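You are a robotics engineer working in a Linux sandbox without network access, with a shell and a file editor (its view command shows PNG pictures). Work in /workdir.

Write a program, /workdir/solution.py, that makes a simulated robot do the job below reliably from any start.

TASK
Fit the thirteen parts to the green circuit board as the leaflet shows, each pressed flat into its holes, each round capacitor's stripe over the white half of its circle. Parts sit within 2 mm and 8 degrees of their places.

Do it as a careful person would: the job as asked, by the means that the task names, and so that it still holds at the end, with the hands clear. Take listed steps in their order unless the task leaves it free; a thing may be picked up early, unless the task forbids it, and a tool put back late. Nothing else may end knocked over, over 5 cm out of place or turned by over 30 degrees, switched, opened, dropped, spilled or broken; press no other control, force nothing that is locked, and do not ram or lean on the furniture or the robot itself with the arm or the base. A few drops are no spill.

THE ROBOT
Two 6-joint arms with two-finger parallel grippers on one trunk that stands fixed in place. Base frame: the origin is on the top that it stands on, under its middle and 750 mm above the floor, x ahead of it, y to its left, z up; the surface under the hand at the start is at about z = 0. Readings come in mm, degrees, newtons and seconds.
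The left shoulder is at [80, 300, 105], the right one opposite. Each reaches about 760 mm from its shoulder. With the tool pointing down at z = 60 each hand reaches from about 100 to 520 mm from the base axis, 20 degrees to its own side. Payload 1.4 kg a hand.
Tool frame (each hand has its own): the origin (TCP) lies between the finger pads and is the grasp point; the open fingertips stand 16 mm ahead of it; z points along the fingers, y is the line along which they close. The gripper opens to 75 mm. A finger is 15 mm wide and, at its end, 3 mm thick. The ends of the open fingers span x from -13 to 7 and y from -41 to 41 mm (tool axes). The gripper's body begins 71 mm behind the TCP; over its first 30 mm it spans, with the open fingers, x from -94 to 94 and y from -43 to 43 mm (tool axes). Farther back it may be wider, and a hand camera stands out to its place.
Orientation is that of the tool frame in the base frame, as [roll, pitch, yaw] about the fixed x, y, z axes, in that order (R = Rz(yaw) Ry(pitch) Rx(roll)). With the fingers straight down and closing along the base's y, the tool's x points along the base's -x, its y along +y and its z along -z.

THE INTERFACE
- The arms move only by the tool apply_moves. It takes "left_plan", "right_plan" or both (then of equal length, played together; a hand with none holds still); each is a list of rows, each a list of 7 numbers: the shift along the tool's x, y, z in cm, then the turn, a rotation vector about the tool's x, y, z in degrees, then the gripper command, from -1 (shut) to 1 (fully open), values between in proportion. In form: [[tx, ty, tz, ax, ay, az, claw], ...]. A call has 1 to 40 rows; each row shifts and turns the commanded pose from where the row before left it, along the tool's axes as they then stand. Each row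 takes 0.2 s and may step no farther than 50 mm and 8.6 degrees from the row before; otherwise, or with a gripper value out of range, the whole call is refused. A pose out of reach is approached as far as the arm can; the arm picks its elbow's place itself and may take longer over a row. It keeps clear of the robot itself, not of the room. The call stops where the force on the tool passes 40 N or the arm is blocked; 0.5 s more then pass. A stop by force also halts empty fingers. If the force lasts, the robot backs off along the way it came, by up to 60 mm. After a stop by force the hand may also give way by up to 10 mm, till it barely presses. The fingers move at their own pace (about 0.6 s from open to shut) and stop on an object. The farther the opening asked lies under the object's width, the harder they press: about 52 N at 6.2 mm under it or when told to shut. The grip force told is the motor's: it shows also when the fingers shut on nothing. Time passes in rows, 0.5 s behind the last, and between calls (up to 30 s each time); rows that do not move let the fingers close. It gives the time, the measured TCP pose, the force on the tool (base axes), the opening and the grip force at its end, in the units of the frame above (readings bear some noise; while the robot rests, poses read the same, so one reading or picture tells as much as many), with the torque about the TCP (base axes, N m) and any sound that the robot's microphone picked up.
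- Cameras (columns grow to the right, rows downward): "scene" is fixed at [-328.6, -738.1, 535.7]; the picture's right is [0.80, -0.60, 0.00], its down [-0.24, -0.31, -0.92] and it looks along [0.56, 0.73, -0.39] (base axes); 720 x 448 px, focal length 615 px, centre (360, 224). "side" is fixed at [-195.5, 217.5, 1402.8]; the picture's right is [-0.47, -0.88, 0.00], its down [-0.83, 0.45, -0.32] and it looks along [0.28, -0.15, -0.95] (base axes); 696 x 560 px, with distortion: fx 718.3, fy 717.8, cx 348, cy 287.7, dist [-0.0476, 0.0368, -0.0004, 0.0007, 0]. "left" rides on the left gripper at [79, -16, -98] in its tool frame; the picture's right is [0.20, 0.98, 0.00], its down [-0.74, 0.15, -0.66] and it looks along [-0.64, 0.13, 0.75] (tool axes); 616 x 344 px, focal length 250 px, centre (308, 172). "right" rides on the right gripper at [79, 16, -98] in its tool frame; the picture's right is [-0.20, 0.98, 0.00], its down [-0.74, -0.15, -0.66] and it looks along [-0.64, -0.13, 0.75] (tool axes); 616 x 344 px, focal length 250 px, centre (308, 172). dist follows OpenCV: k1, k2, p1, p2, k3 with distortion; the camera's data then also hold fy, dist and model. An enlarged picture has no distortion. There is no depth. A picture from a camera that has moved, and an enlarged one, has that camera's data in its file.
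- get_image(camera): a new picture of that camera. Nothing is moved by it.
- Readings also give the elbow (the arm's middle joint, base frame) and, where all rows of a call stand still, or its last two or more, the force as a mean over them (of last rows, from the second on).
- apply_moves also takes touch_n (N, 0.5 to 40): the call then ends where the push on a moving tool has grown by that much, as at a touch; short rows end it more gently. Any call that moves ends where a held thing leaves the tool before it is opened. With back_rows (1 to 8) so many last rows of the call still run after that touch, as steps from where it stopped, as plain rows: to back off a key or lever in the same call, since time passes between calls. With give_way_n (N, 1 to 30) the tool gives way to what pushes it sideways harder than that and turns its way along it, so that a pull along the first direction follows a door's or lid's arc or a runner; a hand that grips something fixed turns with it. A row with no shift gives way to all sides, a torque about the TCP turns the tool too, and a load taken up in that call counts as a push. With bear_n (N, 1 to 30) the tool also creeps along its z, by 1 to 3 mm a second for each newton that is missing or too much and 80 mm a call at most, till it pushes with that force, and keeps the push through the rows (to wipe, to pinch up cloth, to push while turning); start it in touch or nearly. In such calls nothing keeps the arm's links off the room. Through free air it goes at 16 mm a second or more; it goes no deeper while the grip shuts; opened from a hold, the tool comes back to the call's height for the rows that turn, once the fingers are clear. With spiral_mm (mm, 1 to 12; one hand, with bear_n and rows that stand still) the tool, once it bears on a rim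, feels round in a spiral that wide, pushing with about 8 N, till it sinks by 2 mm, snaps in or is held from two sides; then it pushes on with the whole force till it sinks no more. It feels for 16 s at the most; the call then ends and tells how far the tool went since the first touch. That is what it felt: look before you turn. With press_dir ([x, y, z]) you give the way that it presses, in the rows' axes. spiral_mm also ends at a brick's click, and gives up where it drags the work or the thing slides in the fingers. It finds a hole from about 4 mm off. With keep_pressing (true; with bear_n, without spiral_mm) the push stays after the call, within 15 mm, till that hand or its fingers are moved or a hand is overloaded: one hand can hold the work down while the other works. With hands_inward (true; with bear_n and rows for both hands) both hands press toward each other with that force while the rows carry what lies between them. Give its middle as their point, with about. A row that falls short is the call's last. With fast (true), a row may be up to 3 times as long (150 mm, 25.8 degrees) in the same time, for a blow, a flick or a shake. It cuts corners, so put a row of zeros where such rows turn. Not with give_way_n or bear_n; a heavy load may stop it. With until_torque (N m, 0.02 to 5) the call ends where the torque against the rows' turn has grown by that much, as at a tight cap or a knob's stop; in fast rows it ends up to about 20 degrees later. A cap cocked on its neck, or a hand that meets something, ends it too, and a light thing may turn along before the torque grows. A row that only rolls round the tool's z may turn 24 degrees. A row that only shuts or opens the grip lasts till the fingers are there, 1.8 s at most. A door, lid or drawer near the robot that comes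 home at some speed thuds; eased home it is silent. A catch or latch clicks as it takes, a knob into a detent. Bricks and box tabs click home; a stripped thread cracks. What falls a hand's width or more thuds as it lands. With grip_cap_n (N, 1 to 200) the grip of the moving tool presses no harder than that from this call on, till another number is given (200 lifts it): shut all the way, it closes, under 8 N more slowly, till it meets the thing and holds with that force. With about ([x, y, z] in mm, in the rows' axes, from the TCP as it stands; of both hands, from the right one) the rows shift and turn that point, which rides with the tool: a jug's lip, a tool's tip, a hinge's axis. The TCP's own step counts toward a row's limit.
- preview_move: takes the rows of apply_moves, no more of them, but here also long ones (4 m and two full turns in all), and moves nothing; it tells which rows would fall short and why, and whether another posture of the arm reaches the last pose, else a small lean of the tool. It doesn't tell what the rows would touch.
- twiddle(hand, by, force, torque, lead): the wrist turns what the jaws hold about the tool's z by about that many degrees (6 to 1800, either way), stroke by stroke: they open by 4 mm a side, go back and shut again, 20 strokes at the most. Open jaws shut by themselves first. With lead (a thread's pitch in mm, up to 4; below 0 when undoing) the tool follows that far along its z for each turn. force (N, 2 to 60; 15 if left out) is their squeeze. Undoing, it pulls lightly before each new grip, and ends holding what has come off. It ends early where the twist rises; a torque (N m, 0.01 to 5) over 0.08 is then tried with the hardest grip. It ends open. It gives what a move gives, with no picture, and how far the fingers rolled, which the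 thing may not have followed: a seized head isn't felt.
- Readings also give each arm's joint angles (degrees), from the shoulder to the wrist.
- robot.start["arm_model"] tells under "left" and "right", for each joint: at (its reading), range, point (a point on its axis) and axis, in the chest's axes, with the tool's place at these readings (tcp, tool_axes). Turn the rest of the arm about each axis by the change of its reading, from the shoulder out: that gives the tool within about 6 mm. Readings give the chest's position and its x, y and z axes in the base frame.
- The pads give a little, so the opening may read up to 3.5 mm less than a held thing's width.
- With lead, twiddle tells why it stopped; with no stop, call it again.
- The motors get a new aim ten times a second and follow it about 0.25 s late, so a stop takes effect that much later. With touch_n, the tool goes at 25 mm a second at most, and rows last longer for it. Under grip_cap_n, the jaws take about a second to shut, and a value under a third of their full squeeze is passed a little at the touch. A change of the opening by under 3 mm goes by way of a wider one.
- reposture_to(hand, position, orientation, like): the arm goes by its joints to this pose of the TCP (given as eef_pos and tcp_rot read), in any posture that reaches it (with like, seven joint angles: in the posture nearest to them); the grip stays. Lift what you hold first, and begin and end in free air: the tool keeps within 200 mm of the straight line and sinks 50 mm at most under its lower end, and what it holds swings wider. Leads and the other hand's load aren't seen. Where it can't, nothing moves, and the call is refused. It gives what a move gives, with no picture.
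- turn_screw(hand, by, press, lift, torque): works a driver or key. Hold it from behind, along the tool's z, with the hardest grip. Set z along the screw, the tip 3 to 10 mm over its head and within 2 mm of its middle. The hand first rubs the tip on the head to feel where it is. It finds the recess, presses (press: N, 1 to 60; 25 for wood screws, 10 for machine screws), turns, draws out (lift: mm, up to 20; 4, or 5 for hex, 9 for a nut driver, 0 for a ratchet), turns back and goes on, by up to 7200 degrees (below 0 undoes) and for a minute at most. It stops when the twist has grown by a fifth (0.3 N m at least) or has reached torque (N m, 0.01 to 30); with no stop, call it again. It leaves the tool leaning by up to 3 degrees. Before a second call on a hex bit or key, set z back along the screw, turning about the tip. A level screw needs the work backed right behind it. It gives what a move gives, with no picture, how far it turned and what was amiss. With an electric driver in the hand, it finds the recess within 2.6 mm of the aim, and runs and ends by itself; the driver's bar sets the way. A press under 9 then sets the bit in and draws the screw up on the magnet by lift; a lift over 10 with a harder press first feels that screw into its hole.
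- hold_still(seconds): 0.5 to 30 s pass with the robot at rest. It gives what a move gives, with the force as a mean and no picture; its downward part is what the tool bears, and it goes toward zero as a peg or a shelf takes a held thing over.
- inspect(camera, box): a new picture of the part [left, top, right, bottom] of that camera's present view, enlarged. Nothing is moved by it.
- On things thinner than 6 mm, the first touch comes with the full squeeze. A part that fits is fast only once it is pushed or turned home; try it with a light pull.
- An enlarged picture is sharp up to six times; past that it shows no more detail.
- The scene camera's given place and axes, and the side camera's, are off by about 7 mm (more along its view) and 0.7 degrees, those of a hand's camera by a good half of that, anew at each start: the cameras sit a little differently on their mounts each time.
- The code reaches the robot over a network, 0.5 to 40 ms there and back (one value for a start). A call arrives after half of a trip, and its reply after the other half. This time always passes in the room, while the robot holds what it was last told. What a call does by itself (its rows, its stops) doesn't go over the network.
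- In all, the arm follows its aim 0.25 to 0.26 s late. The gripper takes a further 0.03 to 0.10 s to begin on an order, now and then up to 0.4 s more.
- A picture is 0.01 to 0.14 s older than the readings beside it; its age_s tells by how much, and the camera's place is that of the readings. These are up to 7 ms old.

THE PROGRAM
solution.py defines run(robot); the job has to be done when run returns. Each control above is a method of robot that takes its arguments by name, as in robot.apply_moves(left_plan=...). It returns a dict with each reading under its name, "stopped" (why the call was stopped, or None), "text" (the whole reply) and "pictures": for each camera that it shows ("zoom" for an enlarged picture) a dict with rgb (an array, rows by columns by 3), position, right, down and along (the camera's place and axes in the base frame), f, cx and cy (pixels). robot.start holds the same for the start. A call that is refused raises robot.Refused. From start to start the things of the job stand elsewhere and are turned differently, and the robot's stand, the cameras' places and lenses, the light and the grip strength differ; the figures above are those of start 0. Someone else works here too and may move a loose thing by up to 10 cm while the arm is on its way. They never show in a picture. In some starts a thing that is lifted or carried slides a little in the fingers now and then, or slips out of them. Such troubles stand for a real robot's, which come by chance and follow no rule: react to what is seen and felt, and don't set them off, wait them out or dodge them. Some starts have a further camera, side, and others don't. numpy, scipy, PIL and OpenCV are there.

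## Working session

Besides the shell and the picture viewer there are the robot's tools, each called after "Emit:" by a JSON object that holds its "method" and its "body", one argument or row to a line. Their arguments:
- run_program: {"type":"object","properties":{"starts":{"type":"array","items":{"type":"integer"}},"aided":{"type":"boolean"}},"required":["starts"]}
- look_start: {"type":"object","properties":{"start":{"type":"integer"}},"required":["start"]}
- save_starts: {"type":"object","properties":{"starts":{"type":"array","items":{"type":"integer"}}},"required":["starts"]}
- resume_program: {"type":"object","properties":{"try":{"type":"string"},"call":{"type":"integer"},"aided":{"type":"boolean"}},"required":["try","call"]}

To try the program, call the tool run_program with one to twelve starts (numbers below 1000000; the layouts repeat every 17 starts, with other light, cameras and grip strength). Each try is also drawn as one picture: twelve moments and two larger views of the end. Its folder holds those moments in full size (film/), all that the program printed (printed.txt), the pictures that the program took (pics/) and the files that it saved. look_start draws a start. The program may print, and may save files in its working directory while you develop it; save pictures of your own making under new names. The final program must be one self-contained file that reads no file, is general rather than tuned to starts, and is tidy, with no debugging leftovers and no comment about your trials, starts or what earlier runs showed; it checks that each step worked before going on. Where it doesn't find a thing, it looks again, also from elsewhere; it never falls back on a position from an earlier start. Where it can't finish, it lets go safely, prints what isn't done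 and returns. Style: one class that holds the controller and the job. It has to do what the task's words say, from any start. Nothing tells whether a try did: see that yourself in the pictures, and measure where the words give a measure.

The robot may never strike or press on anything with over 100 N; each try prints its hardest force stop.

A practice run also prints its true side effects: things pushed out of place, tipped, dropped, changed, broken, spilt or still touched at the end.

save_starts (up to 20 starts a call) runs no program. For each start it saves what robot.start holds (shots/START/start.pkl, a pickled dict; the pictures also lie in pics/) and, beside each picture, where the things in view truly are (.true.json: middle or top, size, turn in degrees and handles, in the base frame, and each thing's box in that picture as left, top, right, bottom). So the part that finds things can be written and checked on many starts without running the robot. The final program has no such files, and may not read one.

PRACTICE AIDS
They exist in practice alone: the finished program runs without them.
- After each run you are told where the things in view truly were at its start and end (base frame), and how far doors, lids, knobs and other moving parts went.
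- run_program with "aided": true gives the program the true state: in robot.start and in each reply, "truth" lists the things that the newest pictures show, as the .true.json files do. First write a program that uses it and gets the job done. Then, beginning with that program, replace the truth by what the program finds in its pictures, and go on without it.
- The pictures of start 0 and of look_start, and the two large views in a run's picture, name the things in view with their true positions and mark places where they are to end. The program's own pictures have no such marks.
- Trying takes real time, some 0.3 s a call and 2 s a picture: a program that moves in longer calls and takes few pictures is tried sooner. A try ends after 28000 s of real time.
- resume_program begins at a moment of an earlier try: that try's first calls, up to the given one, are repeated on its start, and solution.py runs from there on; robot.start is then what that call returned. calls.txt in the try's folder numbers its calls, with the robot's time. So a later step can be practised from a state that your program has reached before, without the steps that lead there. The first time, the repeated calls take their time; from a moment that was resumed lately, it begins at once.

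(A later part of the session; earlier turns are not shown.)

```bash
cd /workdir && cat src/o_survey.py src/p_plan.py
```

```text
    # ------------------------------------------------------------ finding the parts

    def scan(self, spots, count):
        """Whole pictures from above that between them show each of some spots from several places."""
        for hand in HANDS:
            self.rest(hand)
        hands, postures, eyes, worth = [], [], [], []
        for hand in (hand for hand in HANDS if not self.held[hand]):
            self.width[hand] = OPEN
            q, places = (np.concatenate(a) for a in zip(*(self.viewpoints(hand, [spot], 230, 380, (60, 90), 300)
                                                          for spot in self.rng.choice(spots, 40))))
            rays = spots - places[:, None]
            steep = ramp(-unit(rays)[..., 2], 0.6, 0.9) * ramp(np.linalg.norm(rays, axis=-1), 600, 350)
            hands += [hand] * len(q)
            postures += list(q)
            eyes += list(places)
            worth += list(steep * self.shown(hand, self.tool_at(hand, q), spots, 6))
        need, fresh, chosen, views = np.ones(len(spots)), np.ones(len(eyes)), [], []
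        for _ in range(min(count, len(eyes))):
            k = np.argmax(fresh * (worth @ need))
            need *= 1 - 0.6 * worth[k]
            fresh *= ramp(np.linalg.norm(eyes - eyes[k], axis=1), 10, 130)
            chosen.append(k)
        for hand in HANDS:
            for _ in self.tour(hand, [postures[k] for k in chosen if hands[k] == hand]):
                views.append(self.look(hand))
                views[-1].arms = np.r_[self.body(hand)[:LINKS - 2], self.body(OTHER[hand])]
        return views

    def two_views(self, spot, span, hands=HANDS):
        """Close views of a spot from two sides, by the hand that gets there best."""
        for near, far in ((140, 230), (200, 340), (280, 480)):
            for hand in sorted(hands, key=lambda hand: (abs(spot[1] - SIDE[hand] * BASE_Y) - 120 * self.is_out(hand))):
                if self.held[hand]:
                    continue
                self.rest(OTHER[hand])
                self.width[hand] = OPEN
                q, eyes = self.viewpoints(hand, corners(16, 16, 10) + spot, near, far, (42, 85), 5000)
                outlooks, views = unit(eyes - spot), []
                cost = -4 * self.unblocked(spot, eyes) - 1.5 * outlooks[:, 2]
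                for _ in range(4 if len(q) > 10 else 0):
                    k = np.argmin(cost + np.abs(q - self.true_joints(hand)).max(1) / 80)
                    apart = np.degrees(np.arccos(np.clip(outlooks @ outlooks[k], -1, 1)))
                    try:
                        self.travel(hand, q[k])
                    except NoWay:
                        cost += 3 * ramp(apart, 25, 10)
                        continue
                    views.append(self.look(hand, spot, span))
                    views[-1].doubt = 0.8
                    if len(views) == 2:
                        return views
                    cost += 5 * ramp(apart, 45, 0)
        return []

    def unblocked(self, spot, eyes):
        """The share of the sight lines to a spot's surroundings that no obstacle crosses, for each eye."""
        ends = corners(9, 9, 0.0)[::2] + spot
        lines = ends[:, None] + unit(eyes[:, None] - ends)[:, :, None] * np.array([8, 16, 25, 36, 50, 75, 110.0])[:, None]
        blocks = [b for b in self.blocks() if gaps(np.r_[spot, 0.0][None], [b]) > 1]
        return (gaps(np.concatenate([lines, 0 * lines[..., :1]], -1), blocks, 5.0) > 0).mean(1)

    def screen(self, view, without=None, fixtures=False):
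        """Tell a view of the parts, and maybe the fixtures, that may hide things in it."""
        others = [p for p in self.parts if p is not without and p.block and distance(p.pose, view.camera) < 260]
        view.screens = view.screens + [(p.pose, p.kind.model.body) for p in others]
        view.screens += [block_screen(b, 2.5) for b in self.fixtures[:3] if fixtures]
        return view

    def examine(self, spot, kinds, doubt=6.0):
        """Look closely at a spot; the best fit of one of some kinds of part there, or None."""
        floor = floor_heights(self.fixtures, spot)
        centre = np.r_[spot[:2], floor + 10]
        half = max(kind.model.radius for kind in kinds) + 2.5 * doubt
        views = self.two_views(centre, 2 * half)
        if not views:
            return None
        maps = [cue_maps(self.screen(view, fixtures=True), centre, half) for view in views]
        trials = [(*rough_poses(kind, maps, centre, floor, self.rng, doubt, 4000), kind) for kind in kinds]
        fits = []
        for poses, _, kind in sorted(trials, key=lambda trial: -trial[1][0])[:3]:
            fit = find_pose(kind, views, maps, poses)
            if fit:
                fit.kind, fit.quality = kind, fit.support + 0.2 * fit.colour
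                fits.append(fit)
        return best_fit(fit for fit in fits if fit.quality > 0.55 and fit.length > 3 * fit.kind.model.radius)

    def lacking(self, quality=0.0):
        """The kinds of which not all parts are found, by fits of some quality."""
        found = [part.kind.name for part in self.parts if part.quality > quality]
        return [kind for name, kind in self.kinds.items() if found.count(name) < [step[0] for step in STEPS].count(name)]

    def take_in(self, fit):
        """Note a part that was found. Of too many of one kind, the loose one that fits worst is dropped."""
        part = Record(kind=fit.kind, quality=fit.quality, slot=None, grip=None, fitted=False, sure=True)
        self.lay(part, fit.pose)
        self.oddments = [b for b in self.oddments if not covered(b, fit.pose[:3, 3], 10)]
        wanted = any(kind is fit.kind for kind in self.lacking())
        self.parts.append(part)
        if not wanted:
            self.forget(min((p for p in self.loose() if p.kind is fit.kind), key=lambda p: p.quality))

    def loose(self):
        return [part for part in self.parts if not part.fitted and not self.holder(part)]

    def forget(self, part):
        self.parts = [other for other in self.parts if other is not part]

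    def survey(self, around=None):
        """Look for the parts that are lacking, all over the bench or round a place."""
        cells = bench_cells(self.board)
        spots = cells[15:190:13, 40:-35:13].reshape(-1, 3)
        if around is not None:
            spots = spots[np.argsort(np.linalg.norm(spots - around, axis=1))[:50]]
        chart = chart_bench(self.scan(spots, 16 if around is None else 5), cells, self.fixtures + self.fixed[1:])
        if around is None:
            self.walls = back_blocks(chart)
        for part in self.loose():
            if chart.odd[footprint(part.kind, part.pose, cells, 0)].mean() < 0.25:
                self.forget(part)
        tried = np.zeros(chart.odd.shape, bool)
        place = self.board[:3, 3] if around is None else around
        unlikely = ramp(np.linalg.norm(cells - place, axis=-1), *((470, 520) if around is None else (110, 200)))
        for _ in range(32 if around is None else 6):
            for part in self.loose():
                chart.small &= ~footprint(part.kind, part.pose, cells, 6)
            depth = blob_depths(chart)
            merit = np.minimum(depth, 8) + 0.15 * depth - 6 * unlikely
            merit[tried | (depth < 5) | (cells[..., 0] > 515)] = -np.inf
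            near = 1 - np.linalg.norm(cells - self.tool(max(HANDS, key=self.is_out))[:3, 3], axis=-1) / 120
            k = np.unravel_index(np.argmax(merit + near * (merit > 8)), merit.shape)
            if merit[k] < (2 if self.lacking() else 7) or not self.lacking(0.68):
                break
            fit = self.examine(cells[k], self.kinds.values())
            if fit:
                self.take_in(fit)
            tried |= np.linalg.norm(cells - cells[k], axis=-1) < (9 if fit else 12 + depth[k])
        if around is None:
            self.walls = back_blocks(chart)
            self.oddments = [b for b in blob_blocks(chart) if not any(covered(b, part.pose[:3, 3]) for part in self.parts)]

    def comb_board(self, around, radius):
        """Look for lacking parts on the board and its holder, where the map of the bench tells nothing."""
        spots = carry(self.board, [(u, v, 0) for u in np.linspace(-100, 100, 6) for v in (-40, 0, 40)])
        apart = np.linalg.norm((spots - around)[:, :2], axis=1)
        for spot in spots[np.argsort(apart)[:(apart < radius).sum()]]:
            fit = self.lacking() and self.examine(spot, self.lacking(), 12.0)
            if fit:
                self.take_in(fit)

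    # ------------------------------------------------------------ choosing grasps

    def ill_fame(self, hand, T):
        """A cost for tool poses near those at which a hand has failed."""
        return sum(4 * ramp(distance(T, P), 25, 3) * ramp(angle_between(T, P), 40, 5) for by, P in self.failures if by == hand)

    def pose_cost(self, hand, part, T, widths):
        """How awkward tool poses are for a hand that comes down to them with these openings."""
        q, room = self.solve(hand, T)
        cost = 2 * shortfall(np.minimum(room, self.solve(hand, shift(0, 0, 35) @ T)[1]), 3, 14) + 5 * (1 + T[:, 2, 2])
        cost += self.ill_fame(hand, T)
        k = np.flatnonzero(np.isfinite(cost))
        if len(k):
            spot = T[k, :3, 3].mean(0)
            blocks = [b for b in self.blocks(part) if gaps(np.r_[spot, 0.0][None], [b], 150.0) < 150]
            cost[k] += 0.5 * shortfall(skin_gaps(T[k], widths[k], blocks), 0.3, 1.2)
            k = np.flatnonzero(np.isfinite(cost))
            cost[k] += 3 * shortfall(skin_gaps(shift(0, 0, 4) @ T[k], widths[k], blocks), 0.8, 4.5)
            k = np.flatnonzero(np.isfinite(cost))
        if len(k):
            balls = arm_balls(hand, self.arm[hand].foot, q[k], np.r_[hand_balls(hand), finger_balls(35)])
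            cost[k] += 2 * shortfall(self.room_around(balls[:, :-14], self.blocks(part), self.body(OTHER[hand], REST)), 4, 20)
            cost[k] += 4 * shortfall(gaps(balls[:, 3:], self.guard), -18, 12)
        return cost

    def pick_grasps(self, hand, part, P):
        """The grasps by which a hand can take a part that lies at P, their costs and their openings."""
        G = grasps(part.kind, P, 45)
        G = G[(carry(P @ G, [[TIP_MIDDLE, 0, TIP]])[:, 0, 2] > 0) & (self.solve(hand, P @ G)[1] > 3)]
        cost = hold_cost(part.kind, G)
        G, cost = G[np.isfinite(cost)], cost[np.isfinite(cost)]
        widths = grasp_width(part.kind, G)
        wide, narrow = (self.pose_cost(hand, part, P @ G, widths + extra) + extra_cost for extra, extra_cost in ((14, 0), (7, 1)))
        return Record(poses=G, cost=cost + np.minimum(wide, narrow), openings=widths + np.where(wide <= narrow, 14, 7))

    def slot_costs(self, hand, part, G):
        """For each way round that a part may sit in its place, how awkward grasps are there."""
        costs = []
        for way in part.kind.symmetries:
            T = self.board @ part.slot @ way @ G
            lean = 4 * shortfall(-T[:, 2, 2], np.cos(np.radians(36)), np.cos(np.radians(12)))
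            costs.append(lean + self.pose_cost(hand, part, T, grasp_width(part.kind, G) + 5))
        return np.array(costs)

    def slot_grasps(self, hand, part):
        """A choice of the grasps with which a hand can fit a part, and their costs."""
        G = grasps(part.kind, np.eye(4), 31)
        G = G[(np.abs(G[:, 2, 1]) < 0.01) & (carry(G, [[TIP_MIDDLE, 0, TIP]])[:, 0, 2] > 3)]
        cost = 1.5 * hold_cost(part.kind, G)
        G, cost = G[np.isfinite(cost)], cost[np.isfinite(cost)]
        cost += self.slot_costs(hand, part, G).min(0)
        k = np.argsort(cost)[:min(400, np.isfinite(cost).sum())]
        return G[k], cost[k]

    def pair_cost(self, giver, kind, given, taken):
        """How tight it is for the other hand to take a part by these grasps while the giver holds it by one."""
        D, cost = inv(given) @ taken, np.zeros(len(taken))
        own, widths = grasp_width(kind, given), grasp_width(kind, taken)
        for width in np.unique(widths):
            k, least = np.flatnonzero(widths == width), np.full(len(taken), np.inf)
            for open_own, open_other, back in ((0, 0, 0), (0, 12, 0), (12, 0, 0), (0, 12, 14), (12, 0, 14)):
                if len(k):
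                    fingers, bodies = hand_gaps(giver, own + open_own, OTHER[giver], width + open_other, D[k] @ shift(0, 0, -back))
                    least[k] = np.minimum(least[k], np.minimum(fingers, bodies / 4))
                    k = k[least[k] > 0.8]
            cost[widths == width] = 5 * shortfall(least[widths == width], 0.8, 4.0)
        return cost

    def stance(self, hand, q):
        return arm_balls(hand, self.arm[hand].foot, q, np.r_[finger_balls(40), hand_balls(hand)])

    def air_blocks(self):
        return self.fixed + self.guard + self.walls + [block(np.eye(4), 2000, 2000, (0, 40))]

    def middle_stances(self, hand):
        """Free tool poses of a hand in the air between the arms, and their joint angles."""
        if hand not in self.stances:
            T = pose(Rotation.random(60000, random_state=0).as_matrix(), self.rng.uniform((170, -190, 80), (330, 190, 260), (60000, 3)))
            q, room = self.solve(hand, T)
            T, q = T[room > 8], q[room > 8]
            free = self.room_around(self.stance(hand, q), self.air_blocks(), self.body(OTHER[hand], REST)) > 22
            self.stances[hand] = T[free], q[free]
        return self.stances[hand]

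    def meeting(self, giver, D):
        """The giver's joint angles at which the other hand best reaches the pose D in the giver's tool frame, or None."""
        taker = OTHER[giver]
        T, q = self.middle_stances(giver)
        other, room = self.solve(taker, T @ D)
        T, q, other, room = T[room > 8], q[room > 8], other[room > 8], room[room > 8]
        if not len(T):
            return None
        room = np.minimum(room, self.solve(taker, T @ D @ shift(0, 0, -50))[1])
        one, two = self.stance(giver, q), self.stance(taker, other)
        apart = np.minimum(self.room_around(two, self.air_blocks(), one[:, :LINKS]), ball_gaps(one, two[:, :LINKS]) - 20)
        over_board = (np.abs(carry(inv(self.board), T[:, :3, 3])[:, :2]) < np.add(BOARD_HALF, 25)).all(1)
        cost = shortfall(room, 6, 22) + shortfall(apart, 6, 30) + T[:, 2, 3] / 150 + 0.3 * over_board
        cost += self.ill_fame(giver, T)
        return q[np.argmin(cost)] if np.isfinite(cost.min()) else None

    def plan_handover(self, giver, part, given, given_cost):
        """The best pair of one of the giver's grasps and a grasp with which the other hand can fit the part, or None."""
        taken, taken_cost = self.slot_grasps(OTHER[giver], part)
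        if not (len(taken) and len(given)):
            return None
        costs, unpaired = taken_cost + given_cost[:, None], np.ones(len(given), bool)
        for _ in range(len(given) + 25):
            a, b = np.unravel_index(np.argmin(costs + 0.3 * unpaired[:, None]), costs.shape)
            if not np.isfinite(costs[a, b]):
                break
            if unpaired[a]:
                costs[a] += self.pair_cost(giver, part.kind, given[a], taken)
                unpaired[a] = False
                continue
            joints = self.meeting(giver, inv(given[a]) @ taken[b])
            if joints is not None:
                return Record(cost=costs[a, b] + 2, given=a, taken=taken[b], joints=joints)
            costs[np.ix_(angle_between(given, given[a]) < 5, angle_between(taken, taken[b]) < 5)] = np.inf
        return None

    def plan_pick(self, part, P):
        """The best way to take a part that lies at P: to fit it at once, to hand it over, or only to move it."""
        options = {hand: self.pick_grasps(hand, part, P) for hand in HANDS}
        options = {hand: option for hand, option in options.items() if np.isfinite(option.cost).any()}
        plans = []

        def offer(hand, k, cost):
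            plans.append(Record(cost=cost, hand=hand, grasp=options[hand].poses[k], opening=options[hand].openings[k]))

        for hand, option in options.items():
            k = np.argsort(option.cost)[:1500]
            direct = option.cost[k] + self.slot_costs(hand, part, option.poses[k]).min(0)
            offer(hand, k[np.argmin(direct)], direct.min())
            offer(hand, k[0], option.cost[k[0]] + DETOUR)
        for hand, option in options.items():
            if min(plan.cost for plan in plans) > option.cost.min() + 3:
                k = varied(option.poses, option.cost, 70)
                handover = self.plan_handover(hand, part, option.poses[k], option.cost[k])
                if handover:
                    offer(hand, k[handover.given], handover.cost)
        return min(plans, key=lambda plan: plan.cost, default=None)

    def spot_cost(self, part, spots):
        """How awkward it would be to take a part from some spots on the bench."""
        around = [b for b in self.blocks(part) + self.guard if b.pose[2, 3] + b.half[2] > 3]
        room = gaps(np.c_[spots[:, :2], np.tile([8.0, 0.0], (len(spots), 1))][:, None], around, 90.0) - part.kind.model.radius
        reach = np.hypot(spots[:, 0] - BASE_X, np.abs(spots[:, 1]) - BASE_Y)
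        return 8 * ramp(room, 55, -10) ** 2 + 12 * ramp(reach, 380, 620) + 3 * ramp(reach, 190, 110)

    def plan_drag(self, part, count=1500):
        """The best way to shove a part to a better spot with shut fingertips, from behind it or pressing on it, or None."""
        points = carry(part.pose, np.r_[part.kind.body, part.kind.tips])
        centre, floor, top = carry(part.pose, [part.kind.centre])[0], points[:, 2].min(), points[:, 2].max()
        points[:, 2] = np.maximum(points[:, 2], floor + 4)
        ways = (self.board[:3, :3] @ axis_rot(2, np.arange(0, 360, 10)))[:, :, 0]
        steps = ways[:, None] * np.arange(0, 101, 10)[:, None]
        around = [b for b in self.blocks(part) if b.pose[2, 3] + b.half[2] > floor + 4]
        free = gaps(np.pad(points + steps[:, :, None], ((0, 0),) * 3 + ((0, 1),)), around)
        open_way = np.logical_and.accumulate(free >= min(free[0, 0] - 0.8, 2.0), axis=1)
        costs = self.spot_cost(part, (centre + steps).reshape(-1, 3)).reshape(free.shape) + np.linalg.norm(steps, axis=-1) / 60
        costs = np.where(open_way, costs, np.inf)[:, 2:]
        k = np.flatnonzero(np.isfinite(costs.min(1)))
        if not len(k):
            return None
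        k = k[self.rng.integers(len(k), size=count)]
        behind = ((centre - points) @ ways[k].T).max(0) + self.rng.uniform(4, 30, count)
        on_top = self.rng.random(count) < 0.25
        behind[on_top] = 0
        tips = np.c_[centre[:2] - ways[k, :2] * behind[:, None], np.where(on_top, top + 3, floor + self.rng.uniform(3, 8, count))]
        leans, yaws = (axis_rot(2, self.rng.uniform(0, 360, count)) for _ in range(2))
        R = rot(leans[:, :, 0] * self.rng.uniform(0, 55, (count, 1))) @ yaws @ TOOL_DOWN
        T, step = pose(R, tips) @ shift(-TIP_MIDDLE, 0, -TIP), steps[k, 2 + costs[k].argmin(1)]
        ends = pose(None, step + ways[k] * np.maximum(behind - part.kind.size.max() / 2, 0)[:, None]) @ T
        base = costs[k].min(1) + behind / 12 + 4 * on_top + shortfall(skin_gaps(T, 0, [part.block]) + 2 * on_top, 2.0, 3.5)
        plans, shut = [], np.zeros(count)
        for hand in HANDS:
            cost = base + (self.pose_cost(hand, part, T, shut) + self.pose_cost(hand, part, ends, shut)) / 2
            best = np.argmin(cost)
            plans.append(Record(cost=cost[best], hand=hand, start=T[best], end=ends[best], step=step[best], dip=9.0 * on_top[best]))
        return min((plan for plan in plans if np.isfinite(plan.cost)), key=lambda plan: plan.cost, default=None)
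```

```bash
cd /workdir && cat src/q_handle.py
```

```text
    # ------------------------------------------------------------ watching a part

    def view_of(self, hand, part, P, margin=12.0):
        model = part.kind.model
        return self.look(hand, carry(P, [model.middle])[0], 2 * (model.radius + margin))

    def regard(self, hand, part, P, covariance, search):
        """A part's pose as a hand's camera shows it, some mm at most from where it should be."""
        view = self.screen(self.view_of(hand, part, P, 8 + search), part, fixtures=True)
        fit = follow_part(part.kind, view, P, covariance, search)
        if not convincing(fit):
            raise Missing(f"the {part.kind.name} is not where it was")
        return fit.pose

    def regard_held(self, hand, part, depth=0.2, view=None):
        """Find how a part lies in the fingers. Its distance from the camera is known to a depth already."""
        kind = part.kind
        view = view or self.view_of(hand, part, self.tool(hand) @ part.grip)
        P = view.tool @ squared(kind, part.grip)
        ray = unit(carry(P, [kind.model.middle])[0] - view.camera[:3, 3])
        fits = []
        for loose in (1.0, 3.5):
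            covariance = doubts(view.tool, np.full(3, 2.0 * loose), (1.5, 5 * loose, 1.5))
            covariance[:3, :3] += (depth ** 2 - 4) * loose ** 2 * np.outer(ray, ray)
            covariance[3:, 3:] += 50 * kind.round * np.outer(P[:3, 2], P[:3, 2])
            fits.append(follow_part(kind, view, P, covariance, 3 * loose))
            if convincing(fits[0], 0.62):
                break
        fit = best_fit(fits)
        if not convincing(fit):
            raise Trouble(f"the {kind.name} doesn't show in the {hand} hand")
        found = fit.pose @ unrolled(kind, fit.pose, P) if part.shown else fit.pose
        part.grip = inv(view.tool) @ found
        return found

    def regard_board(self, view, guesses):
        """The board's pose as a close view shows it, near one of some guesses."""
        fits = []
        for stages in (WIDE, FAR + WIDE):
            for guess in guesses:
                prior = belief(guess, doubts(guess, (2.5, 2.5, 2.5), (0.3, 0.3, 0.4)))
                fits += filter(None, [refine(self.print_model, guess, [view], stages + FINE, prior)])
                if fits and fits[-1].support > 0.6:
                    return fits[-1].pose
        fit = max(fits, key=lambda fit: fit.support, default=None)
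        if not fit or fit.support < 0.45:
            raise Trouble("the board's print doesn't show")
        return fit.pose

    def regard_both(self, hand, part, board, slot=None):
        """See the held part, which may be in a slot, and the board at once: their poses and the camera's place."""
        view = self.look(hand, carry(self.tool(hand) @ part.grip, [[0, 0, 4]])[0], 95)
        P = self.regard_held(hand, part, view=view)
        view.screens.append((P, part.kind.model.body))
        guesses = [board] if slot is None else [board, shift((P - board @ slot)[:3, 3] * (1, 1, 0)) @ board]
        return self.regard_board(self.screen(view), guesses), P, view.camera[:3, 3]

    def present(self, hand, part):
        """Show a held part's pins to the other hand's camera, to learn how it is turned."""
        kind, other = part.kind, OTHER[hand]
        self.rest(other)
        T, q = self.middle_stances(hand)
        P = T @ part.grip
        away = (P[:, :3, 2] * unit((BASE_X + 60, SIDE[other] * BASE_Y, 330) - P[:, :3, 3])).sum(1)
        k = np.argmin(4 * away + np.abs(q - self.true_joints(hand)).max(1) / 100 + np.abs(P[:, 2, 3] - 150) / 150 + self.ill_fame(hand, T))
        self.goals.append((hand, T[k]))
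        self.travel(hand, q[k])
        views = [self.view_of(hand, part, self.tool(hand) @ part.grip)]
        P = self.regard_held(hand, part, view=views[0])
        self.width[other] = OPEN
        q, eyes = self.viewpoints(other, carry(P, kind.tips), 150, 260, (30, 60), 12000, axes=P[:3, :3] @ TOOL_DOWN)
        if not len(q):
            raise NoWay(f"the {other} camera can't get at the {kind.name}")
        self.travel(other, q[np.argmin(np.linalg.norm(eyes - P[:3, 3], axis=1) + np.abs(q - REST).max(1))])
        views.append(self.view_of(other, part, P, 18))
        views[1].doubt = 2.5
        maps = [cue_maps(view, carry(P, [kind.model.middle])[0], kind.model.radius + 10) for view in views]
        fit = find_pose(kind, views, maps, [P])
        if fit and kind.round:
            fit = settle_roll(kind, fit, views, maps)
        if not convincing(fit):
            raise Trouble(f"the {kind.name} doesn't show to the {other} camera")
        part.grip = part.grip @ shift(kind.centre) @ pose((inv(P) @ fit.pose)[:3, :3]) @ shift(-kind.centre)
        part.shown = True

    # ------------------------------------------------------------ taking and letting go

    def lay(self, part, P):
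        part.pose, part.block = P, part_block(part.kind, P)

    def holder(self, part):
        return next((hand for hand in HANDS if self.held[hand] is part), None)

    def is_between_fingers(self, hand, kind, grip):
        return abs(self.opening(hand) + 1.2 - grasp_width(kind, inv(grip))) < 3.6

    def check_hold(self, hand):
        """Note where a part has left the fingers, if it has."""
        part = self.held[hand]
        if part and not self.is_between_fingers(hand, part.kind, part.grip):
            self.held[hand] = None
            if not self.holder(part):
                self.lay(part, self.tool(hand) @ part.grip)
                part.sure = False
            self.set_fingers(hand, self.width[hand] + 6)
            raise Trouble(f"the {part.kind.name} has left the {hand} fingers")

    def grasp(self, hand, part, P):
        """Shut the fingers on a part that is at P."""
        grip, width = squared(part.kind, inv(self.tool(hand)) @ P), self.width[hand]
        try:
            self.set_fingers(hand, 0.0)
            if not self.is_between_fingers(hand, part.kind, grip):
                raise Missing(f"the {hand} fingers missed the {part.kind.name}")
        except Trouble:
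            self.set_fingers(hand, width)
            raise
        self.held[hand], self.width[hand] = part, self.opening(hand)
        part.grip, part.block, part.shown, part.strikes = grip, None, False, 0

    def let_go(self, hand, extra):
        """Stop pushing, and open the fingers by so much more than the held part's width."""
        self.follow(hand, [self.joints(hand)])
        self.held[hand] = None
        self.set_fingers(hand, self.width[hand] + 1.2 + extra)

    def rise(self, hand, height):
        """Go straight up, or as much that way as the arm can."""
        T = self.tool(hand)
        inward = unit(((BASE_X, SIDE[hand] * BASE_Y, 0) - T[:3, 3]) * (1, 1, 0))
        goals = pose(None, [share * height * (UP + slant * inward) for slant in (0, 0.3, -0.3, 0.8) for share in (1, 0.7)]) @ T
        self.glide(hand, goals[np.argmax(np.minimum(self.solve(hand, goals)[1], 0))], 9.0)

    def pick(self, part, plan):
        hand, kind = plan.hand, part.kind
        self.rest(OTHER[hand])
        self.width[hand] = plan.opening
        T = part.pose @ plan.grasp
        back = self.lift_for(hand, T)
        self.approach(hand, self.hover_for(hand, T, back), T)
        covariance = doubts(np.eye(4), (3, 3, 1), (2, 2, 4))
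        covariance[3:, 3:] += 100 * kind.round * np.outer(part.pose[:3, 2], part.pose[:3, 2])
        P = self.regard(hand, part, part.pose, covariance, 8)
        T = P @ unrolled(kind, P, part.pose) @ plan.grasp
        self.lay(part, P)
        self.dock(hand, self.hover_for(hand, T, back), T, (2.0, 1.3, 1.2))
        self.grasp(hand, part, P)
        part.handovers, pops = 0, self.heard["pop"]
        for height in (30, 55):
            self.rise(hand, height)
            self.heard["pop"] = pops
            self.check_hold(hand)
            if distance(self.tool(hand), T) > 10:
                return self.regard_held(hand, part, 1.2)
        self.let_go(hand, 7)
        self.lay(part, P)
        raise Missing(f"the {kind.name} is stuck")

    def drag(self, part, plan):
        """Shove a part along the bench; stop where it catches on something."""
        hand, dip = plan.hand, shift(0, 0, -plan.dip)
        self.rest(OTHER[hand])
        self.width[hand] = 0.0
        hover = self.hover_for(hand, plan.start, self.lift_for(hand, plan.start))
        self.approach(hand, hover, plan.start)
        self.failures.append((hand, plan.start))
        self.dock(hand, hover, plan.start, (2.5, 2.5, 2.0))
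        part.sure = False
        self.glide(hand, dip @ plan.start)
        for T in blend(plan.start, plan.end, np.linspace(0, 1, int(distance(plan.start, plan.end) / 20) + 2)[1:]):
            self.glide(hand, dip @ T, 4.0)
            if distance(self.tool(hand), T) > 12:
                break
        self.lay(part, shift(plan.step + (self.tool(hand) - plan.end)[:3, 3] * (1, 1, 0)) @ part.pose)
        self.glide(hand, shift(4 * UP - 4 * unit(plan.step)) @ self.tool(hand))
        self.rise(hand, 40)

    def hand_over(self, giver, part, plan):
        taker, kind = OTHER[giver], part.kind
        self.rest(taker)
        grip = part.grip
        self.goals.append((giver, self.tool_at(giver, plan.joints)))
        self.travel(giver, plan.joints)
        P = self.regard_held(giver, part)
        if distance(grip, part.grip) > 1.5 or angle_between(grip, part.grip) > 12:
            return
        self.width[taker] = float(grasp_width(kind, plan.taken)) + 12
        self.approach(taker, P @ plan.taken @ shift(0, 0, -48), P @ plan.taken)
        covariance = doubts(np.eye(4), (2.5, 2.5, 2.5), (1.5, 1.5, 1.5))
        seen = self.regard(taker, part, P, covariance, 9)
        self.glide(taker, seen @ unrolled(kind, seen, P) @ plan.taken @ shift(0, 0, -22))
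        seen = self.regard(taker, part, P, covariance, 9)
        T = seen @ unrolled(kind, seen, P) @ plan.taken
        self.dock(taker, self.hover_for(taker, T, -16 * T[:3, 2]), T, (1.2, 1.2, 1.2))
        self.grasp(taker, part, seen)
        self.let_go(giver, 12)
        self.glide(taker, self.tool(taker) @ shift(0, 0, -45), 8.0)
        part.handovers += 1
        self.check_hold(taker)
        self.regard_held(taker, part, 1.2)

    def put_down(self, hand, part, count=3000):
        """Lay a held part on a free spot of the bench, as near to a resting pose as the grip allows."""
        kind = part.kind
        spots = self.rng.uniform((100, -450, 0), (420, 450, 0), (count, 3))
        R = axis_rot(2, self.rng.uniform(0, 360, count)) @ TOOL_DOWN @ axis_rot(1, self.rng.uniform(-40, 40, count))
        T = pose(R, spots - R @ carry(part.grip, [kind.centre])[0])
        part_low = carry(T @ part.grip, np.r_[kind.body, kind.tips])[..., 2].min(1)
        low = np.minimum(part_low, carry(T, finger_skin(round(self.width[hand]))[:, :3])[..., 2].min(1) - 1)
        T[:, 2, 3] -= low
        P = T @ part.grip
        tilt = np.degrees(np.arccos(np.clip(P[:, 2, :3] @ kind.rests[:, 2, :3].T, -1, 1))).min(1)
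        cost = self.spot_cost(part, spots) + tilt / 10 + (part_low - low) / 4 + np.abs(spots[:, 1]) / 120
        cost += self.pose_cost(hand, part, shift(0, 0, 3) @ T, np.full(count, self.width[hand] + 12))
        cost[floor_heights(self.fixtures, spots) > 0] = np.inf
        k = np.argmin(cost)
        if not np.isfinite(cost[k]):
            raise Trouble(f"no free spot for the {kind.name}")
        self.rest(OTHER[hand])
        self.approach(hand, shift(0, 0, 35) @ T[k], T[k])
        self.glide(hand, shift(0, 0, -2) @ T[k], 6.0)
        self.let_go(hand, 12)
        self.lay(part, P[k])
        part.sure = False
        self.rise(hand, 45)

    # ------------------------------------------------------------ fitting a held part

    def line_up(self, hand, part, seat, bias):
        """Poise the pins so that the shoulder alone can lower them into their holes.

        Joints stick and slip on small moves, so the hand comes in anew until it lands well. Gives the shoulder's way to go.
        """
        kind = part.kind
        q = self.solve(hand, seat @ shift(0, 0, PIN_LENGTH) @ inv(part.grip))[0]

        def tips(q):
            return carry(inv(seat) @ self.tool_at(hand, q) @ part.grip, kind.tips)

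        sink = (tips(q) - tips(q + SHOULDER))[:, 2].mean()
        poised = self.tool_at(hand, q - SHOULDER * 4.5 / sink)
        hover = self.hover_for(hand, poised, 9 * UP)
        for attempt in range(12):
            self.glide(hand, hover)
            self.glide(hand, poised, 5.0, bias)
            way = tips(self.true_joints(hand))[:, 2].min() / sink
            landing = tips(self.true_joints(hand) + SHOULDER * way)
            if np.linalg.norm((landing - kind.tips)[:, :2], axis=1).max() < 0.45 + 0.06 * attempt:
                break
            bias[:] = np.clip(bias + max(0.7 - 0.1 * attempt, 0.35) * self.joint_miss(hand, poised), -1.5, 1.5)
        return way + 2.0 / sink

    def press(self, hand, part, seat, force):
        """Lead the joints so that they push a held part down with a force once it is at its seat."""
        q = self.solve(hand, seat @ inv(part.grip))[0]
        lead = push_leads(hand, q, part.grip[:3, 3], -force * UP)
        goal = self.motor_joints(hand, q, -lead) + lead
        self.follow(hand, np.linspace(self.aimed_joints(hand), goal, 5)[[1, 2, 3, 4, 4]])

    def push_home(self, hand, part, board, slot, snaps):
        """Press harder and harder while the pins are seen to go in; True if the part snaps home or looks it."""
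        for force in PUSHES:
            self.press(hand, part, board @ slot, force)
            if self.heard["snap"] > snaps:
                if force > PUSHES[0]:
                    return True
                continue
            seen, P, eye = self.regard_both(hand, part, board, slot)
            state = seating(part.kind, seen @ slot, P, eye)
            if not (state.entered if force == PUSHES[0] else state.deep):
                break
            if force == PUSHES[-1] and state.home:
                return True
        part.grip = inv(self.tool(hand)) @ shift(state.to_surface) @ self.tool(hand) @ part.grip
        return False

    def insert(self, hand, part):
        kind = part.kind
        slot = part.slot @ kind.symmetries[np.argmin(self.slot_costs(hand, part, inv(part.grip)[None]))]
        self.rest(OTHER[hand])
        T = self.board @ slot @ inv(part.grip)
        self.approach(hand, shift(0, 0, 45) @ T, T)
        board = self.regard_both(hand, part, self.board)[0]
        bias = np.zeros(6)
        for attempt in range(8):
            self.resume(hand, after=40)
            self.glide(hand, board @ slot @ shift(0, 0, 16) @ inv(part.grip), 7.0)
            self.check_hold(hand)
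            board = self.regard_both(hand, part, board)[0]
            doubt = shift(*self.rng.normal(size=2) * 0.4 * (attempt > 3), 0)
            way = self.line_up(hand, part, board @ slot @ doubt, bias)
            start, snaps = self.aimed_joints(hand), self.heard["snap"]
            way += (self.joints(hand) - start + friction_lag(hand, start)) @ SHOULDER
            self.follow(hand, start + SHOULDER * np.linspace(0, way, 5)[1:, None])
            if self.push_home(hand, part, board, slot, snaps):
                return self.release(hand, part, slot, self.heard["snap"] > snaps)
            self.follow(hand, [self.joints(hand)])
            self.rise(hand, 14)
        self.rise(hand, 25)
        part.shown = False
        raise Trouble(f"the {kind.name} did not go into its holes")

    def release(self, hand, part, slot, snapped):
        """Let go of a part that sits in its holes, and get clear of it."""
        T, width = self.tool(hand), self.width[hand] + 6
        spare = skin_gaps(T[None], width, [p.block for p in self.parts if p.block])[0]
        self.let_go(hand, 5 + np.clip(2 * (spare - 2), 0, 6))
        self.lay(part, self.board @ slot)
        part.seat, part.snapped, part.fitted, part.sure = slot, snapped, True, False
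        self.goals = []
        self.rise(hand, 12 + carry(part.pose, part.kind.body)[:, 2].max() - carry(T, [[0, 0, TIP]])[0, 2])

    def measure(self, part):
        """How a part stands against its place on the board, as seen from two sides; None if it doesn't show there."""
        kind, seat = part.kind, self.board @ part.seat
        middle = carry(seat, [kind.model.middle])[0]
        views = self.two_views(middle, 100)
        for view in views:
            fingers = view.screens
            back = self.board @ inv(self.regard_board(self.screen(view), [self.board]))
            view.camera, view.screens, view.doubt = back @ view.camera, [(back @ T, pack) for T, pack in fingers], 0.15
        maps = [cue_maps(self.screen(view, part), middle, kind.model.radius + 8) for view in views]
        prior, slides = belief(seat, doubts(seat, (2, 2, 3), (5, 5, 8))), np.zeros((len(views), 2))
        fit = best_fit(polish(kind.model, seat @ shift(0, 0, lift), views, maps, stages + FINE, prior, slides)
                       for lift, stages in ((0, FINE[:1]), (0, WIDE), (PIN_LENGTH, WIDE)))
        if fit and kind.striped:
            fit = settle_roll(kind, fit, views, maps)
        if not convincing(fit):
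            return None
        return inv(seat) @ fit.pose @ (np.eye(4) if kind.striped else unrolled(kind, fit.pose, seat))

    def verify(self, part):
        """Count a part as loose again unless one of two looks shows it flat and straight in its place."""
        findings = []
        for _ in range(2):
            found = self.measure(part)
            if found is not None:
                findings.append(found)
                if sits_well(found):
                    part.sure = True
                    return
        part.sure = bool(findings) or part.snapped
        if findings or not part.snapped:
            part.fitted = False
            self.lay(part, self.board @ part.seat @ findings[-1] if findings else part.pose)
            raise Trouble(f"the {part.kind.name} doesn't sit well")
```

```bash
cd /workdir && cat src/r_job.py x_dev.py
```

```text
    # ------------------------------------------------------------ the job

    def take(self, part):
        """Pick a loose part up, or shove it to where that is easier."""
        plan = self.plan_pick(part, part.pose)
        on_board = covered(self.fixtures[2], part.pose[:3, 3])
        shove = None if on_board or (plan and plan.cost < HOPELESS) else self.plan_drag(part)
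        if shove:
            self.drag(part, shove)
        elif plan:
            self.pick(part, plan)
        else:
            raise Missing(f"no hand can take the {part.kind.name}")

    def bring(self, hand, part):
        """Take a held part one step on toward its place."""
        grasp = inv(part.grip)[None]
        direct = self.slot_costs(hand, part, grasp).min() + hold_cost(part.kind, grasp)[0].clip(0, 5)
        handover = self.plan_handover(hand, part, grasp, np.zeros(1)) if direct > 4 and part.handovers < 2 else None
        if part.strikes > 3:
            self.put_down(hand, part)
        elif handover and handover.cost + 2 * part.handovers < direct:
            self.hand_over(hand, part, handover)
        elif not np.isfinite(direct):
            self.put_down(hand, part)
        elif not part.shown and (part.kind.round or part.strikes >= 1):
            self.present(hand, part)
        else:
            self.insert(hand, part)

    def find_again(self, part):
        self.forget(part)
        spot = carry(part.pose, [part.kind.centre])[0]
        fit = self.examine(spot, [part.kind], 8.0)
        if fit:
            self.take_in(fit)
        else:
            self.survey(spot)
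            self.comb_board(spot, 90)

    def advance(self, part):
        hand = self.holder(part)
        if hand:
            self.bring(hand, part)
        elif part.fitted:
            self.verify(part)
        elif part.sure:
            self.take(part)
        else:
            self.find_again(part)

    def recover(self):
        """After a step went wrong: see what the hands still hold, and get them clear."""
        self.failures += self.goals
        for hand in sorted(HANDS, key=lambda hand: bool(self.held[hand])):
            with suppress(Trouble):
                self.check_hold(hand)
            with suppress(Trouble):
                if not self.held[hand] and distance(self.tool(hand), self.tool(OTHER[hand])) < 60:
                    self.glide(hand, self.tool(hand) @ shift(0, 0, -35))
                elif self.height(hand, self.true_joints(hand)) < CRUISE - 10:
                    self.rise(hand, 40)

    def occupant(self, slot):
        return next((part for part in self.parts if part.fitted and distance(part.slot, slot) < 1), None)

    def fit_step(self, name, slot):
        """Fit one part of a kind to a place and see that it sits there; False if that fails again and again."""
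        self.failures, patience = [], 60.0
        while patience > 0:
            self.goals, part = [], self.occupant(slot)
            if part and part.sure:
                return True
            loose = (part for part in self.parts if part.kind.name == name and not part.fitted)
            part = part or min(loose, key=lambda part: (not self.holder(part), distance(part.pose, self.board @ slot)), default=None)
            patience -= 1 if part else 15
            try:
                if part:
                    part.slot = slot
                    self.advance(part)
                else:
                    self.survey()
                    if patience < 40:
                        self.comb_board(self.board[:3, 3], np.inf)
            except Trouble as trouble:
                self.report(trouble)
                if part and self.holder(part):
                    part.strikes += 0.4 if isinstance(trouble, NoWay) else 1
                elif part and isinstance(trouble, Missing):
                    part.sure = False
                self.recover()
        return False

    def report(self, trouble):
        print(f"{self.reply['time_s']:.0f} s: {trouble}")

    def persist(self, action, *arguments):
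        """Do something, with up to two more tries; False if none works."""
        for _ in range(3):
            self.goals = []
            try:
                action(*arguments)
                return True
            except Trouble as trouble:
                self.report(trouble)
                self.recover()
        return False

    def prepare(self):
        self.find_board()
        for hand in HANDS:
            self.calibrate(hand)
            self.white[hand] = grey_tint(self.look(hand).rgb)
        self.fixtures = fixture_blocks(self.board)

    def empty_hands(self):
        for hand in HANDS:
            if self.held[hand]:
                self.put_down(hand, self.held[hand])

    def work(self):
        steps = [(name, shift(u, v, 0)) for name, u, v in STEPS]
        if self.persist(self.withdraw) and self.persist(self.prepare):
            for count in range(1, len(steps) + 1):
                pops = self.heard["pop"]
                self.fit_step(*steps[count - 1])
                self.persist(self.empty_hands)
                if self.heard["pop"] > pops:
                    for name, slot in (step for step in steps[:count - 1] if self.occupant(step[1])):
                        self.occupant(slot).sure = self.occupant(slot).snapped = False
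                        self.fit_step(name, slot)
        for hand in HANDS:
            self.persist(self.rest, hand)
        undone = [name for name, slot in steps if not self.occupant(slot)]
        print("Not fitted: " + ", ".join(undone) if undone else "All parts are fitted.")


def run(robot):
    BoardFitter(robot).work()
import time, pickle, traceback, os, json, copy
np.set_printoptions(precision=2,suppress=True,linewidth=220)
TN={'black mains inlet':'inlet','yellow film capacitor':'film capacitor','blue varistor':'varistor','mains choke':'choke','large black capacitor':'large capacitor','yellow transformer':'transformer','green terminal block':'terminal','copper rod coil':'coil','small green capacitor':'small capacitor','silver heat sink':'silver heat sink','black heat sink':'black heat sink'}
OPT=json.load(open('/workdir/opt.json')) if os.path.exists('/workdir/opt.json') else {}
OPT.update(OPT.get(os.getcwd().split('start')[-1],{}))
LOG=open('log.txt','w');os.makedirs('v',exist_ok=True)
MOVES=open('moves.pkl','wb')
def say(*a): print(*a,file=LOG,flush=True)
class Skip(Exception):pass
class Counter:
    def __init__(s,robot,n=0): s._r=robot;s.n=n;s.start=robot.start;s.Refused=robot.Refused
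    def __getattr__(s,name):
        f=getattr(s._r,name)
        def g(**k):
            s.n+=1;r=f(**k)
            if r.get('stopped'):say('  !! call',s.n,name,'stopped:',r['stopped'],'|',r['text'][:260].replace('\n',' ; '))
            elif name in('apply_moves','reposture_to'):
                odd=[l for l in r['text'].split('\n') if l and 'allow a turn' not in l and not l.startswith(('time_s','left_','right_','chest'))]
                if odd:say('  ?? call',s.n,odd)
                pass
            elif name=='preview_move' and 'every row' not in r['text']:say('  ?? preview',s.n,r['text'][:170].replace('\n',' ; '),'of',len(list(k.values())[0]))
            for key in r:
                if 'sound' in key or 'heard' in key:
                    if r[key]:say('  !! call',s.n,key,r[key])
            return r
        return g
def slim(v):
    d={k:x for k,x in vars(v).items() if k not in('tones','rgb','screens')};d['jpg']=cv2.imencode('.jpg',v.rgb[:,:,::-1],[1,96])[1];d['screens']=list(v.screens);return d
_seating=seating
def seating(kind,seat,P,eye):
    r=_seating(kind,seat,P,eye);t=-(r.off[:2]@r.ray[:2])/(r.ray[:2]@r.ray[:2]);c=r.off+t*r.ray
    say('     seat: off',r.off,'turn',r.turn,'ray',r.ray,'axis at h %.1f stray %.1f t %.1f'%(c[2],np.hypot(*c[:2]),t),'HOME' if r.home else 'entered' if r.entered else 'out');return r
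_settle_roll=settle_roll
def settle_roll(kind,fit,views,maps):
    r=_settle_roll(kind,fit,views,maps);pickle.dump(dict(views=[slim(v) for v in views],kind=kind.name,first=fit.pose,slides=fit.slides,fit=r and r.pose),open('v/ro%04d.pkl'%views[-1].n,'wb'))
    if r:say('     roll #%d'%views[-1].n,rotvec(inv(fit.pose)@r.pose),'sup %.2f col %.2f'%(r.support,r.colour),'slides',r.slides.ravel())
    return r
_follow_part=follow_part
def follow_part(kind,view,P,cov,search):
    f=_follow_part(kind,view,P,cov,search);d=slim(view);d.update(kind=kind.name,guess=P,cov=cov,search=search,fit=f and f.pose);pickle.dump(d,open('v/%04d.pkl'%view.n,'wb'))
    if f:
        m=[kind.model.middle];ch=np.r_[(carry(f.pose,m)-carry(P,m))[0]@view.tool[:3,:3],rotvec(f.pose@inv(P))@view.tool[:3,:3]]
        say('     #%d fit'%view.n,ch,'sup %.2f col %.2f len %.0f swell %.1f'%(f.support,f.colour,f.length,f.swell))
    else:say('     #%d no fit'%view.n)
    return f
class Dev(BoardFitter):
    troubles=0;t0=0
    def look(s,*a,**k):
        v=super().look(*a,**k);v.n=s.robot.n;return v
    def follow(s,h,commands):
        q0=s.aimed_joints(h)
        try:super().follow(h,commands)
        finally:
            t=s.joints(h)-s.aimed_joints(h);pickle.dump(dict(n=s.robot.n,hand=h,q0=q0,commands=np.array(commands),q=s.joints(h),other=s.joints(OTHER[h]),text=s.reply['text'],width=s.opening(h),other_width=s.opening(OTHER[h])),MOVES);MOVES.flush()
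            if np.abs(t).max()>2.5:say('  trail call',s.robot.n,h,t,'q',s.joints(h))
    def report(s,t): s.troubles+=1;say('  TROUBLE',type(t).__name__,t,'@',[f.name for f in traceback.extract_tb(t.__traceback__)][2:])
    def stamp(s,*a): say('[%d %.0fs cpu %.0f]'%(s.robot.n,s.reply['time_s'],time.process_time()),*a)
    def save(s):
        d={k:v for k,v in vars(s).items() if k not in('robot','kinds','print_model','stances','parts','held','reply','last')}
        d['parts']=[{**vars(p),'kind':p.kind.name} for p in s.parts];d['held']={h:next((i for i,p in enumerate(s.parts) if p is s.held[h]),None) for h in HANDS}
        d['reply']={k:v for k,v in s.reply.items() if k!='pictures'};d['n']=s.robot.n;d['start_pictures']=s.robot.start['pictures'] if 'left' in s.robot.start.get('pictures',{}) else None
        pickle.dump(d,open('v/ck%04d.pkl'%s.robot.n,'wb'))
    def fit_step(s,name,slot):
        if name not in OPT.get('only',[name]):return False
        s.stamp('=========',name);s.troubles=0;s.t0=s.reply['time_s']
        if s.reply['time_s']>OPT.get('limit',1e9):raise SystemExit('time')
        try:r=super().fit_step(name,slot)
        except Skip:r=False
        except Exception:say(traceback.format_exc());r=False;s.recover()
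        s.stamp('done' if r else 'FAILED',name);return r
    def advance(s,part):
        if s.troubles>=OPT.get('troubles',99) or s.reply['time_s']-s.t0>OPT.get('step_limit',1e9):raise Skip()
        s.save();return super().advance(part)
    def plan_pick(s,part,P):
        r=super().plan_pick(part,P)
        if r:say('   plan',r.hand,'cost %.1f'%r.cost,'at',carry(P,[part.kind.centre])[0].round(),'up',P[2,:3],'tip',carry(r.grasp,[[TIP_MIDDLE,0,TIP]])[0].round(1),'lean %.0f open %.0f'%(np.degrees(np.arccos(-(P@r.grasp)[2,2])),r.opening))
        return r
    def pick(s,part,plan): s.stamp('pick');return super().pick(part,plan)
    def take(s,part):
        if OPT.get('drag') and not getattr(s,'dragged',None)==s.t0:
            s.dragged=s.t0;p=s.plan_drag(part)
            if p:return s.drag(part,p)
        return super().take(part)
    def bring(s,h,part):
        if OPT.get('put') and not getattr(s,'putted',None)==s.t0:
            s.putted=s.t0;return s.put_down(h,part)
        return super().bring(h,part)
    def drag(s,part,p):
        s.stamp('drag',p.hand,'cost %.1f'%p.cost,'from',carry(part.pose,[part.kind.centre])[0].round(),'step',p.step.round(),'dip',p.dip,'lean %.0f'%np.degrees(np.arccos(-p.start[2,2])));super().drag(part,p);say('    dragged to',carry(part.pose,[part.kind.centre])[0].round())
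    def present(s,h,part):
        s.stamp('present',h);g=part.grip;super().present(h,part);say('    PRESENTED turn',rotvec(inv(g)@part.grip))
    def hand_over(s,h,part,plan): s.stamp('hand_over',h,'cost %.1f'%plan.cost,'taken tip',carry(plan.taken,[[TIP_MIDDLE,0,TIP]])[0].round(1),'z',plan.taken[:3,2]);return super().hand_over(h,part,plan)
    def insert(s,h,part): s.stamp('insert',h,'tip',carry(inv(part.grip),[[TIP_MIDDLE,0,TIP]])[0].round(1),'z',part.grip[2,:3]);return super().insert(h,part)
    def put_down(s,h,part): s.stamp('put_down',h);return super().put_down(h,part)
    def dock(s,h,hover,T,*a):
        n=s.robot.n;s.docking=T
        try:super().dock(h,hover,T,*a)
        finally:s.docking=None
    docking=None
    def glide(s,h,T,*a):
        super().glide(h,T,*a)
        if s.docking is T:say('       land',untwist(inv(T)@s.tool(h)),'room %.0f'%s.clearance(h,s.true_joints(h)),'F',s.reply[h+'_wrist_force'])
    def grasp(s,h,part,P):
        try:super().grasp(h,part,P)
        finally:say('     grasp opening %.1f of %.1f force %.0f'%(s.opening(h),grasp_width(part.kind,inv(part.grip)),s.reply[h+'_gripper_force']))
    def line_up(s,h,part,seat,bias):
        n=s.robot.n;r=super().line_up(h,part,seat,bias);say('    line_up',(s.robot.n-n)//2,'bias',bias);return r
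    def press(s,h,part,seat,force):
        super().press(h,part,seat,force);say('    press',force,'kin',untwist(inv(seat)@s.tool(h)@part.grip),'F',s.reply[h+'_wrist_force'])
    def regard_board(s,view,guesses):
        try:r=super().regard_board(view,guesses)
        except Trouble:
            pickle.dump(dict(view=slim(view),guesses=guesses),open('v/bo%04d.pkl'%view.n,'wb'));raise
        d=untwist(inv(guesses[0])@r)
        if np.abs(d).max()>1.5:say('     board moved',d)
        return r
    def two_views(s,*a,**k):
        s.last=super().two_views(*a,**k);return s.last
    def examine(s,spot,kinds,*a):
        kinds=list(kinds);f=super().examine(spot,kinds,*a);vs=s.last;del s.last
        if vs:pickle.dump(dict(views=[slim(v) for v in vs],spot=spot,floor=floor_heights(s.fixtures,spot),kinds=[k.name for k in kinds],fit=f and (f.kind.name,f.pose,f.slides)),open('v/ex%04d.pkl'%s.robot.n,'wb'))
        s.stamp('examine',np.round(spot),*((f.kind.name,carry(f.pose,[f.kind.model.middle])[0].round(),'up',f.pose[2,:3],'sup %.2f col %.2f score %.0f lead %.1f'%(f.support,f.colour,f.score,f.lead)) if f else ('nothing',len(vs))));return f
    def scan(s,*a):
        vs=super().scan(*a);pickle.dump([slim(v) for v in vs],open('v/sc%04d.pkl'%s.robot.n,'wb'));s.stamp('scanned',len(vs));return vs
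    def survey(s,around=None):
        if s.parts and around is None:
            s.troubles+=1
            if s.troubles>=OPT.get('troubles',99):raise Skip()
        s.stamp('survey',around);s.save();super().survey(around);s.stamp('surveyed, lacking',[k.name for k in s.lacking()],'oddments',len(s.oddments))
    def measure(s,part):
        s.stamp('measure');r=super().measure(part);vs=s.last;del s.last
        pickle.dump(dict(views=[slim(v) for v in vs],kind=part.kind.name,seat=s.board@part.seat,fit=r),open('v/me%04d.pkl'%s.robot.n,'wb'))
        say('   MEASURED',part.kind.name,None if r is None else untwist(r));return r
def run(robot):
    if OPT.get('resume'):
        d=pickle.load(open(OPT['resume'],'rb'));R=Counter(robot,d.pop('n'));R.start={**d['reply'],'pictures':d.pop('start_pictures')};c=Dev(R);vars(c).update(d)
        c.parts=[Record(**{**p,'kind':c.kinds[p['kind']]}) for p in d['parts']];c.held={h:None if i is None else c.parts[i] for h,i in d['held'].items()}
        say('resumed',d['reply']['time_s'],robot.start.get('time_s'))
        for name,u,v in STEPS:
            if not (c.occupant(shift(u,v,0)) and c.occupant(shift(u,v,0)).sure):c.fit_step(name,shift(u,v,0));c.persist(c.empty_hands)
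        return
    c=Dev(Counter(robot))
    try:c.work()
    except BaseException:say(traceback.format_exc())
    import resource;c.stamp('end','rss',resource.getrusage(resource.RUSAGE_SELF).ru_maxrss//1000)
```

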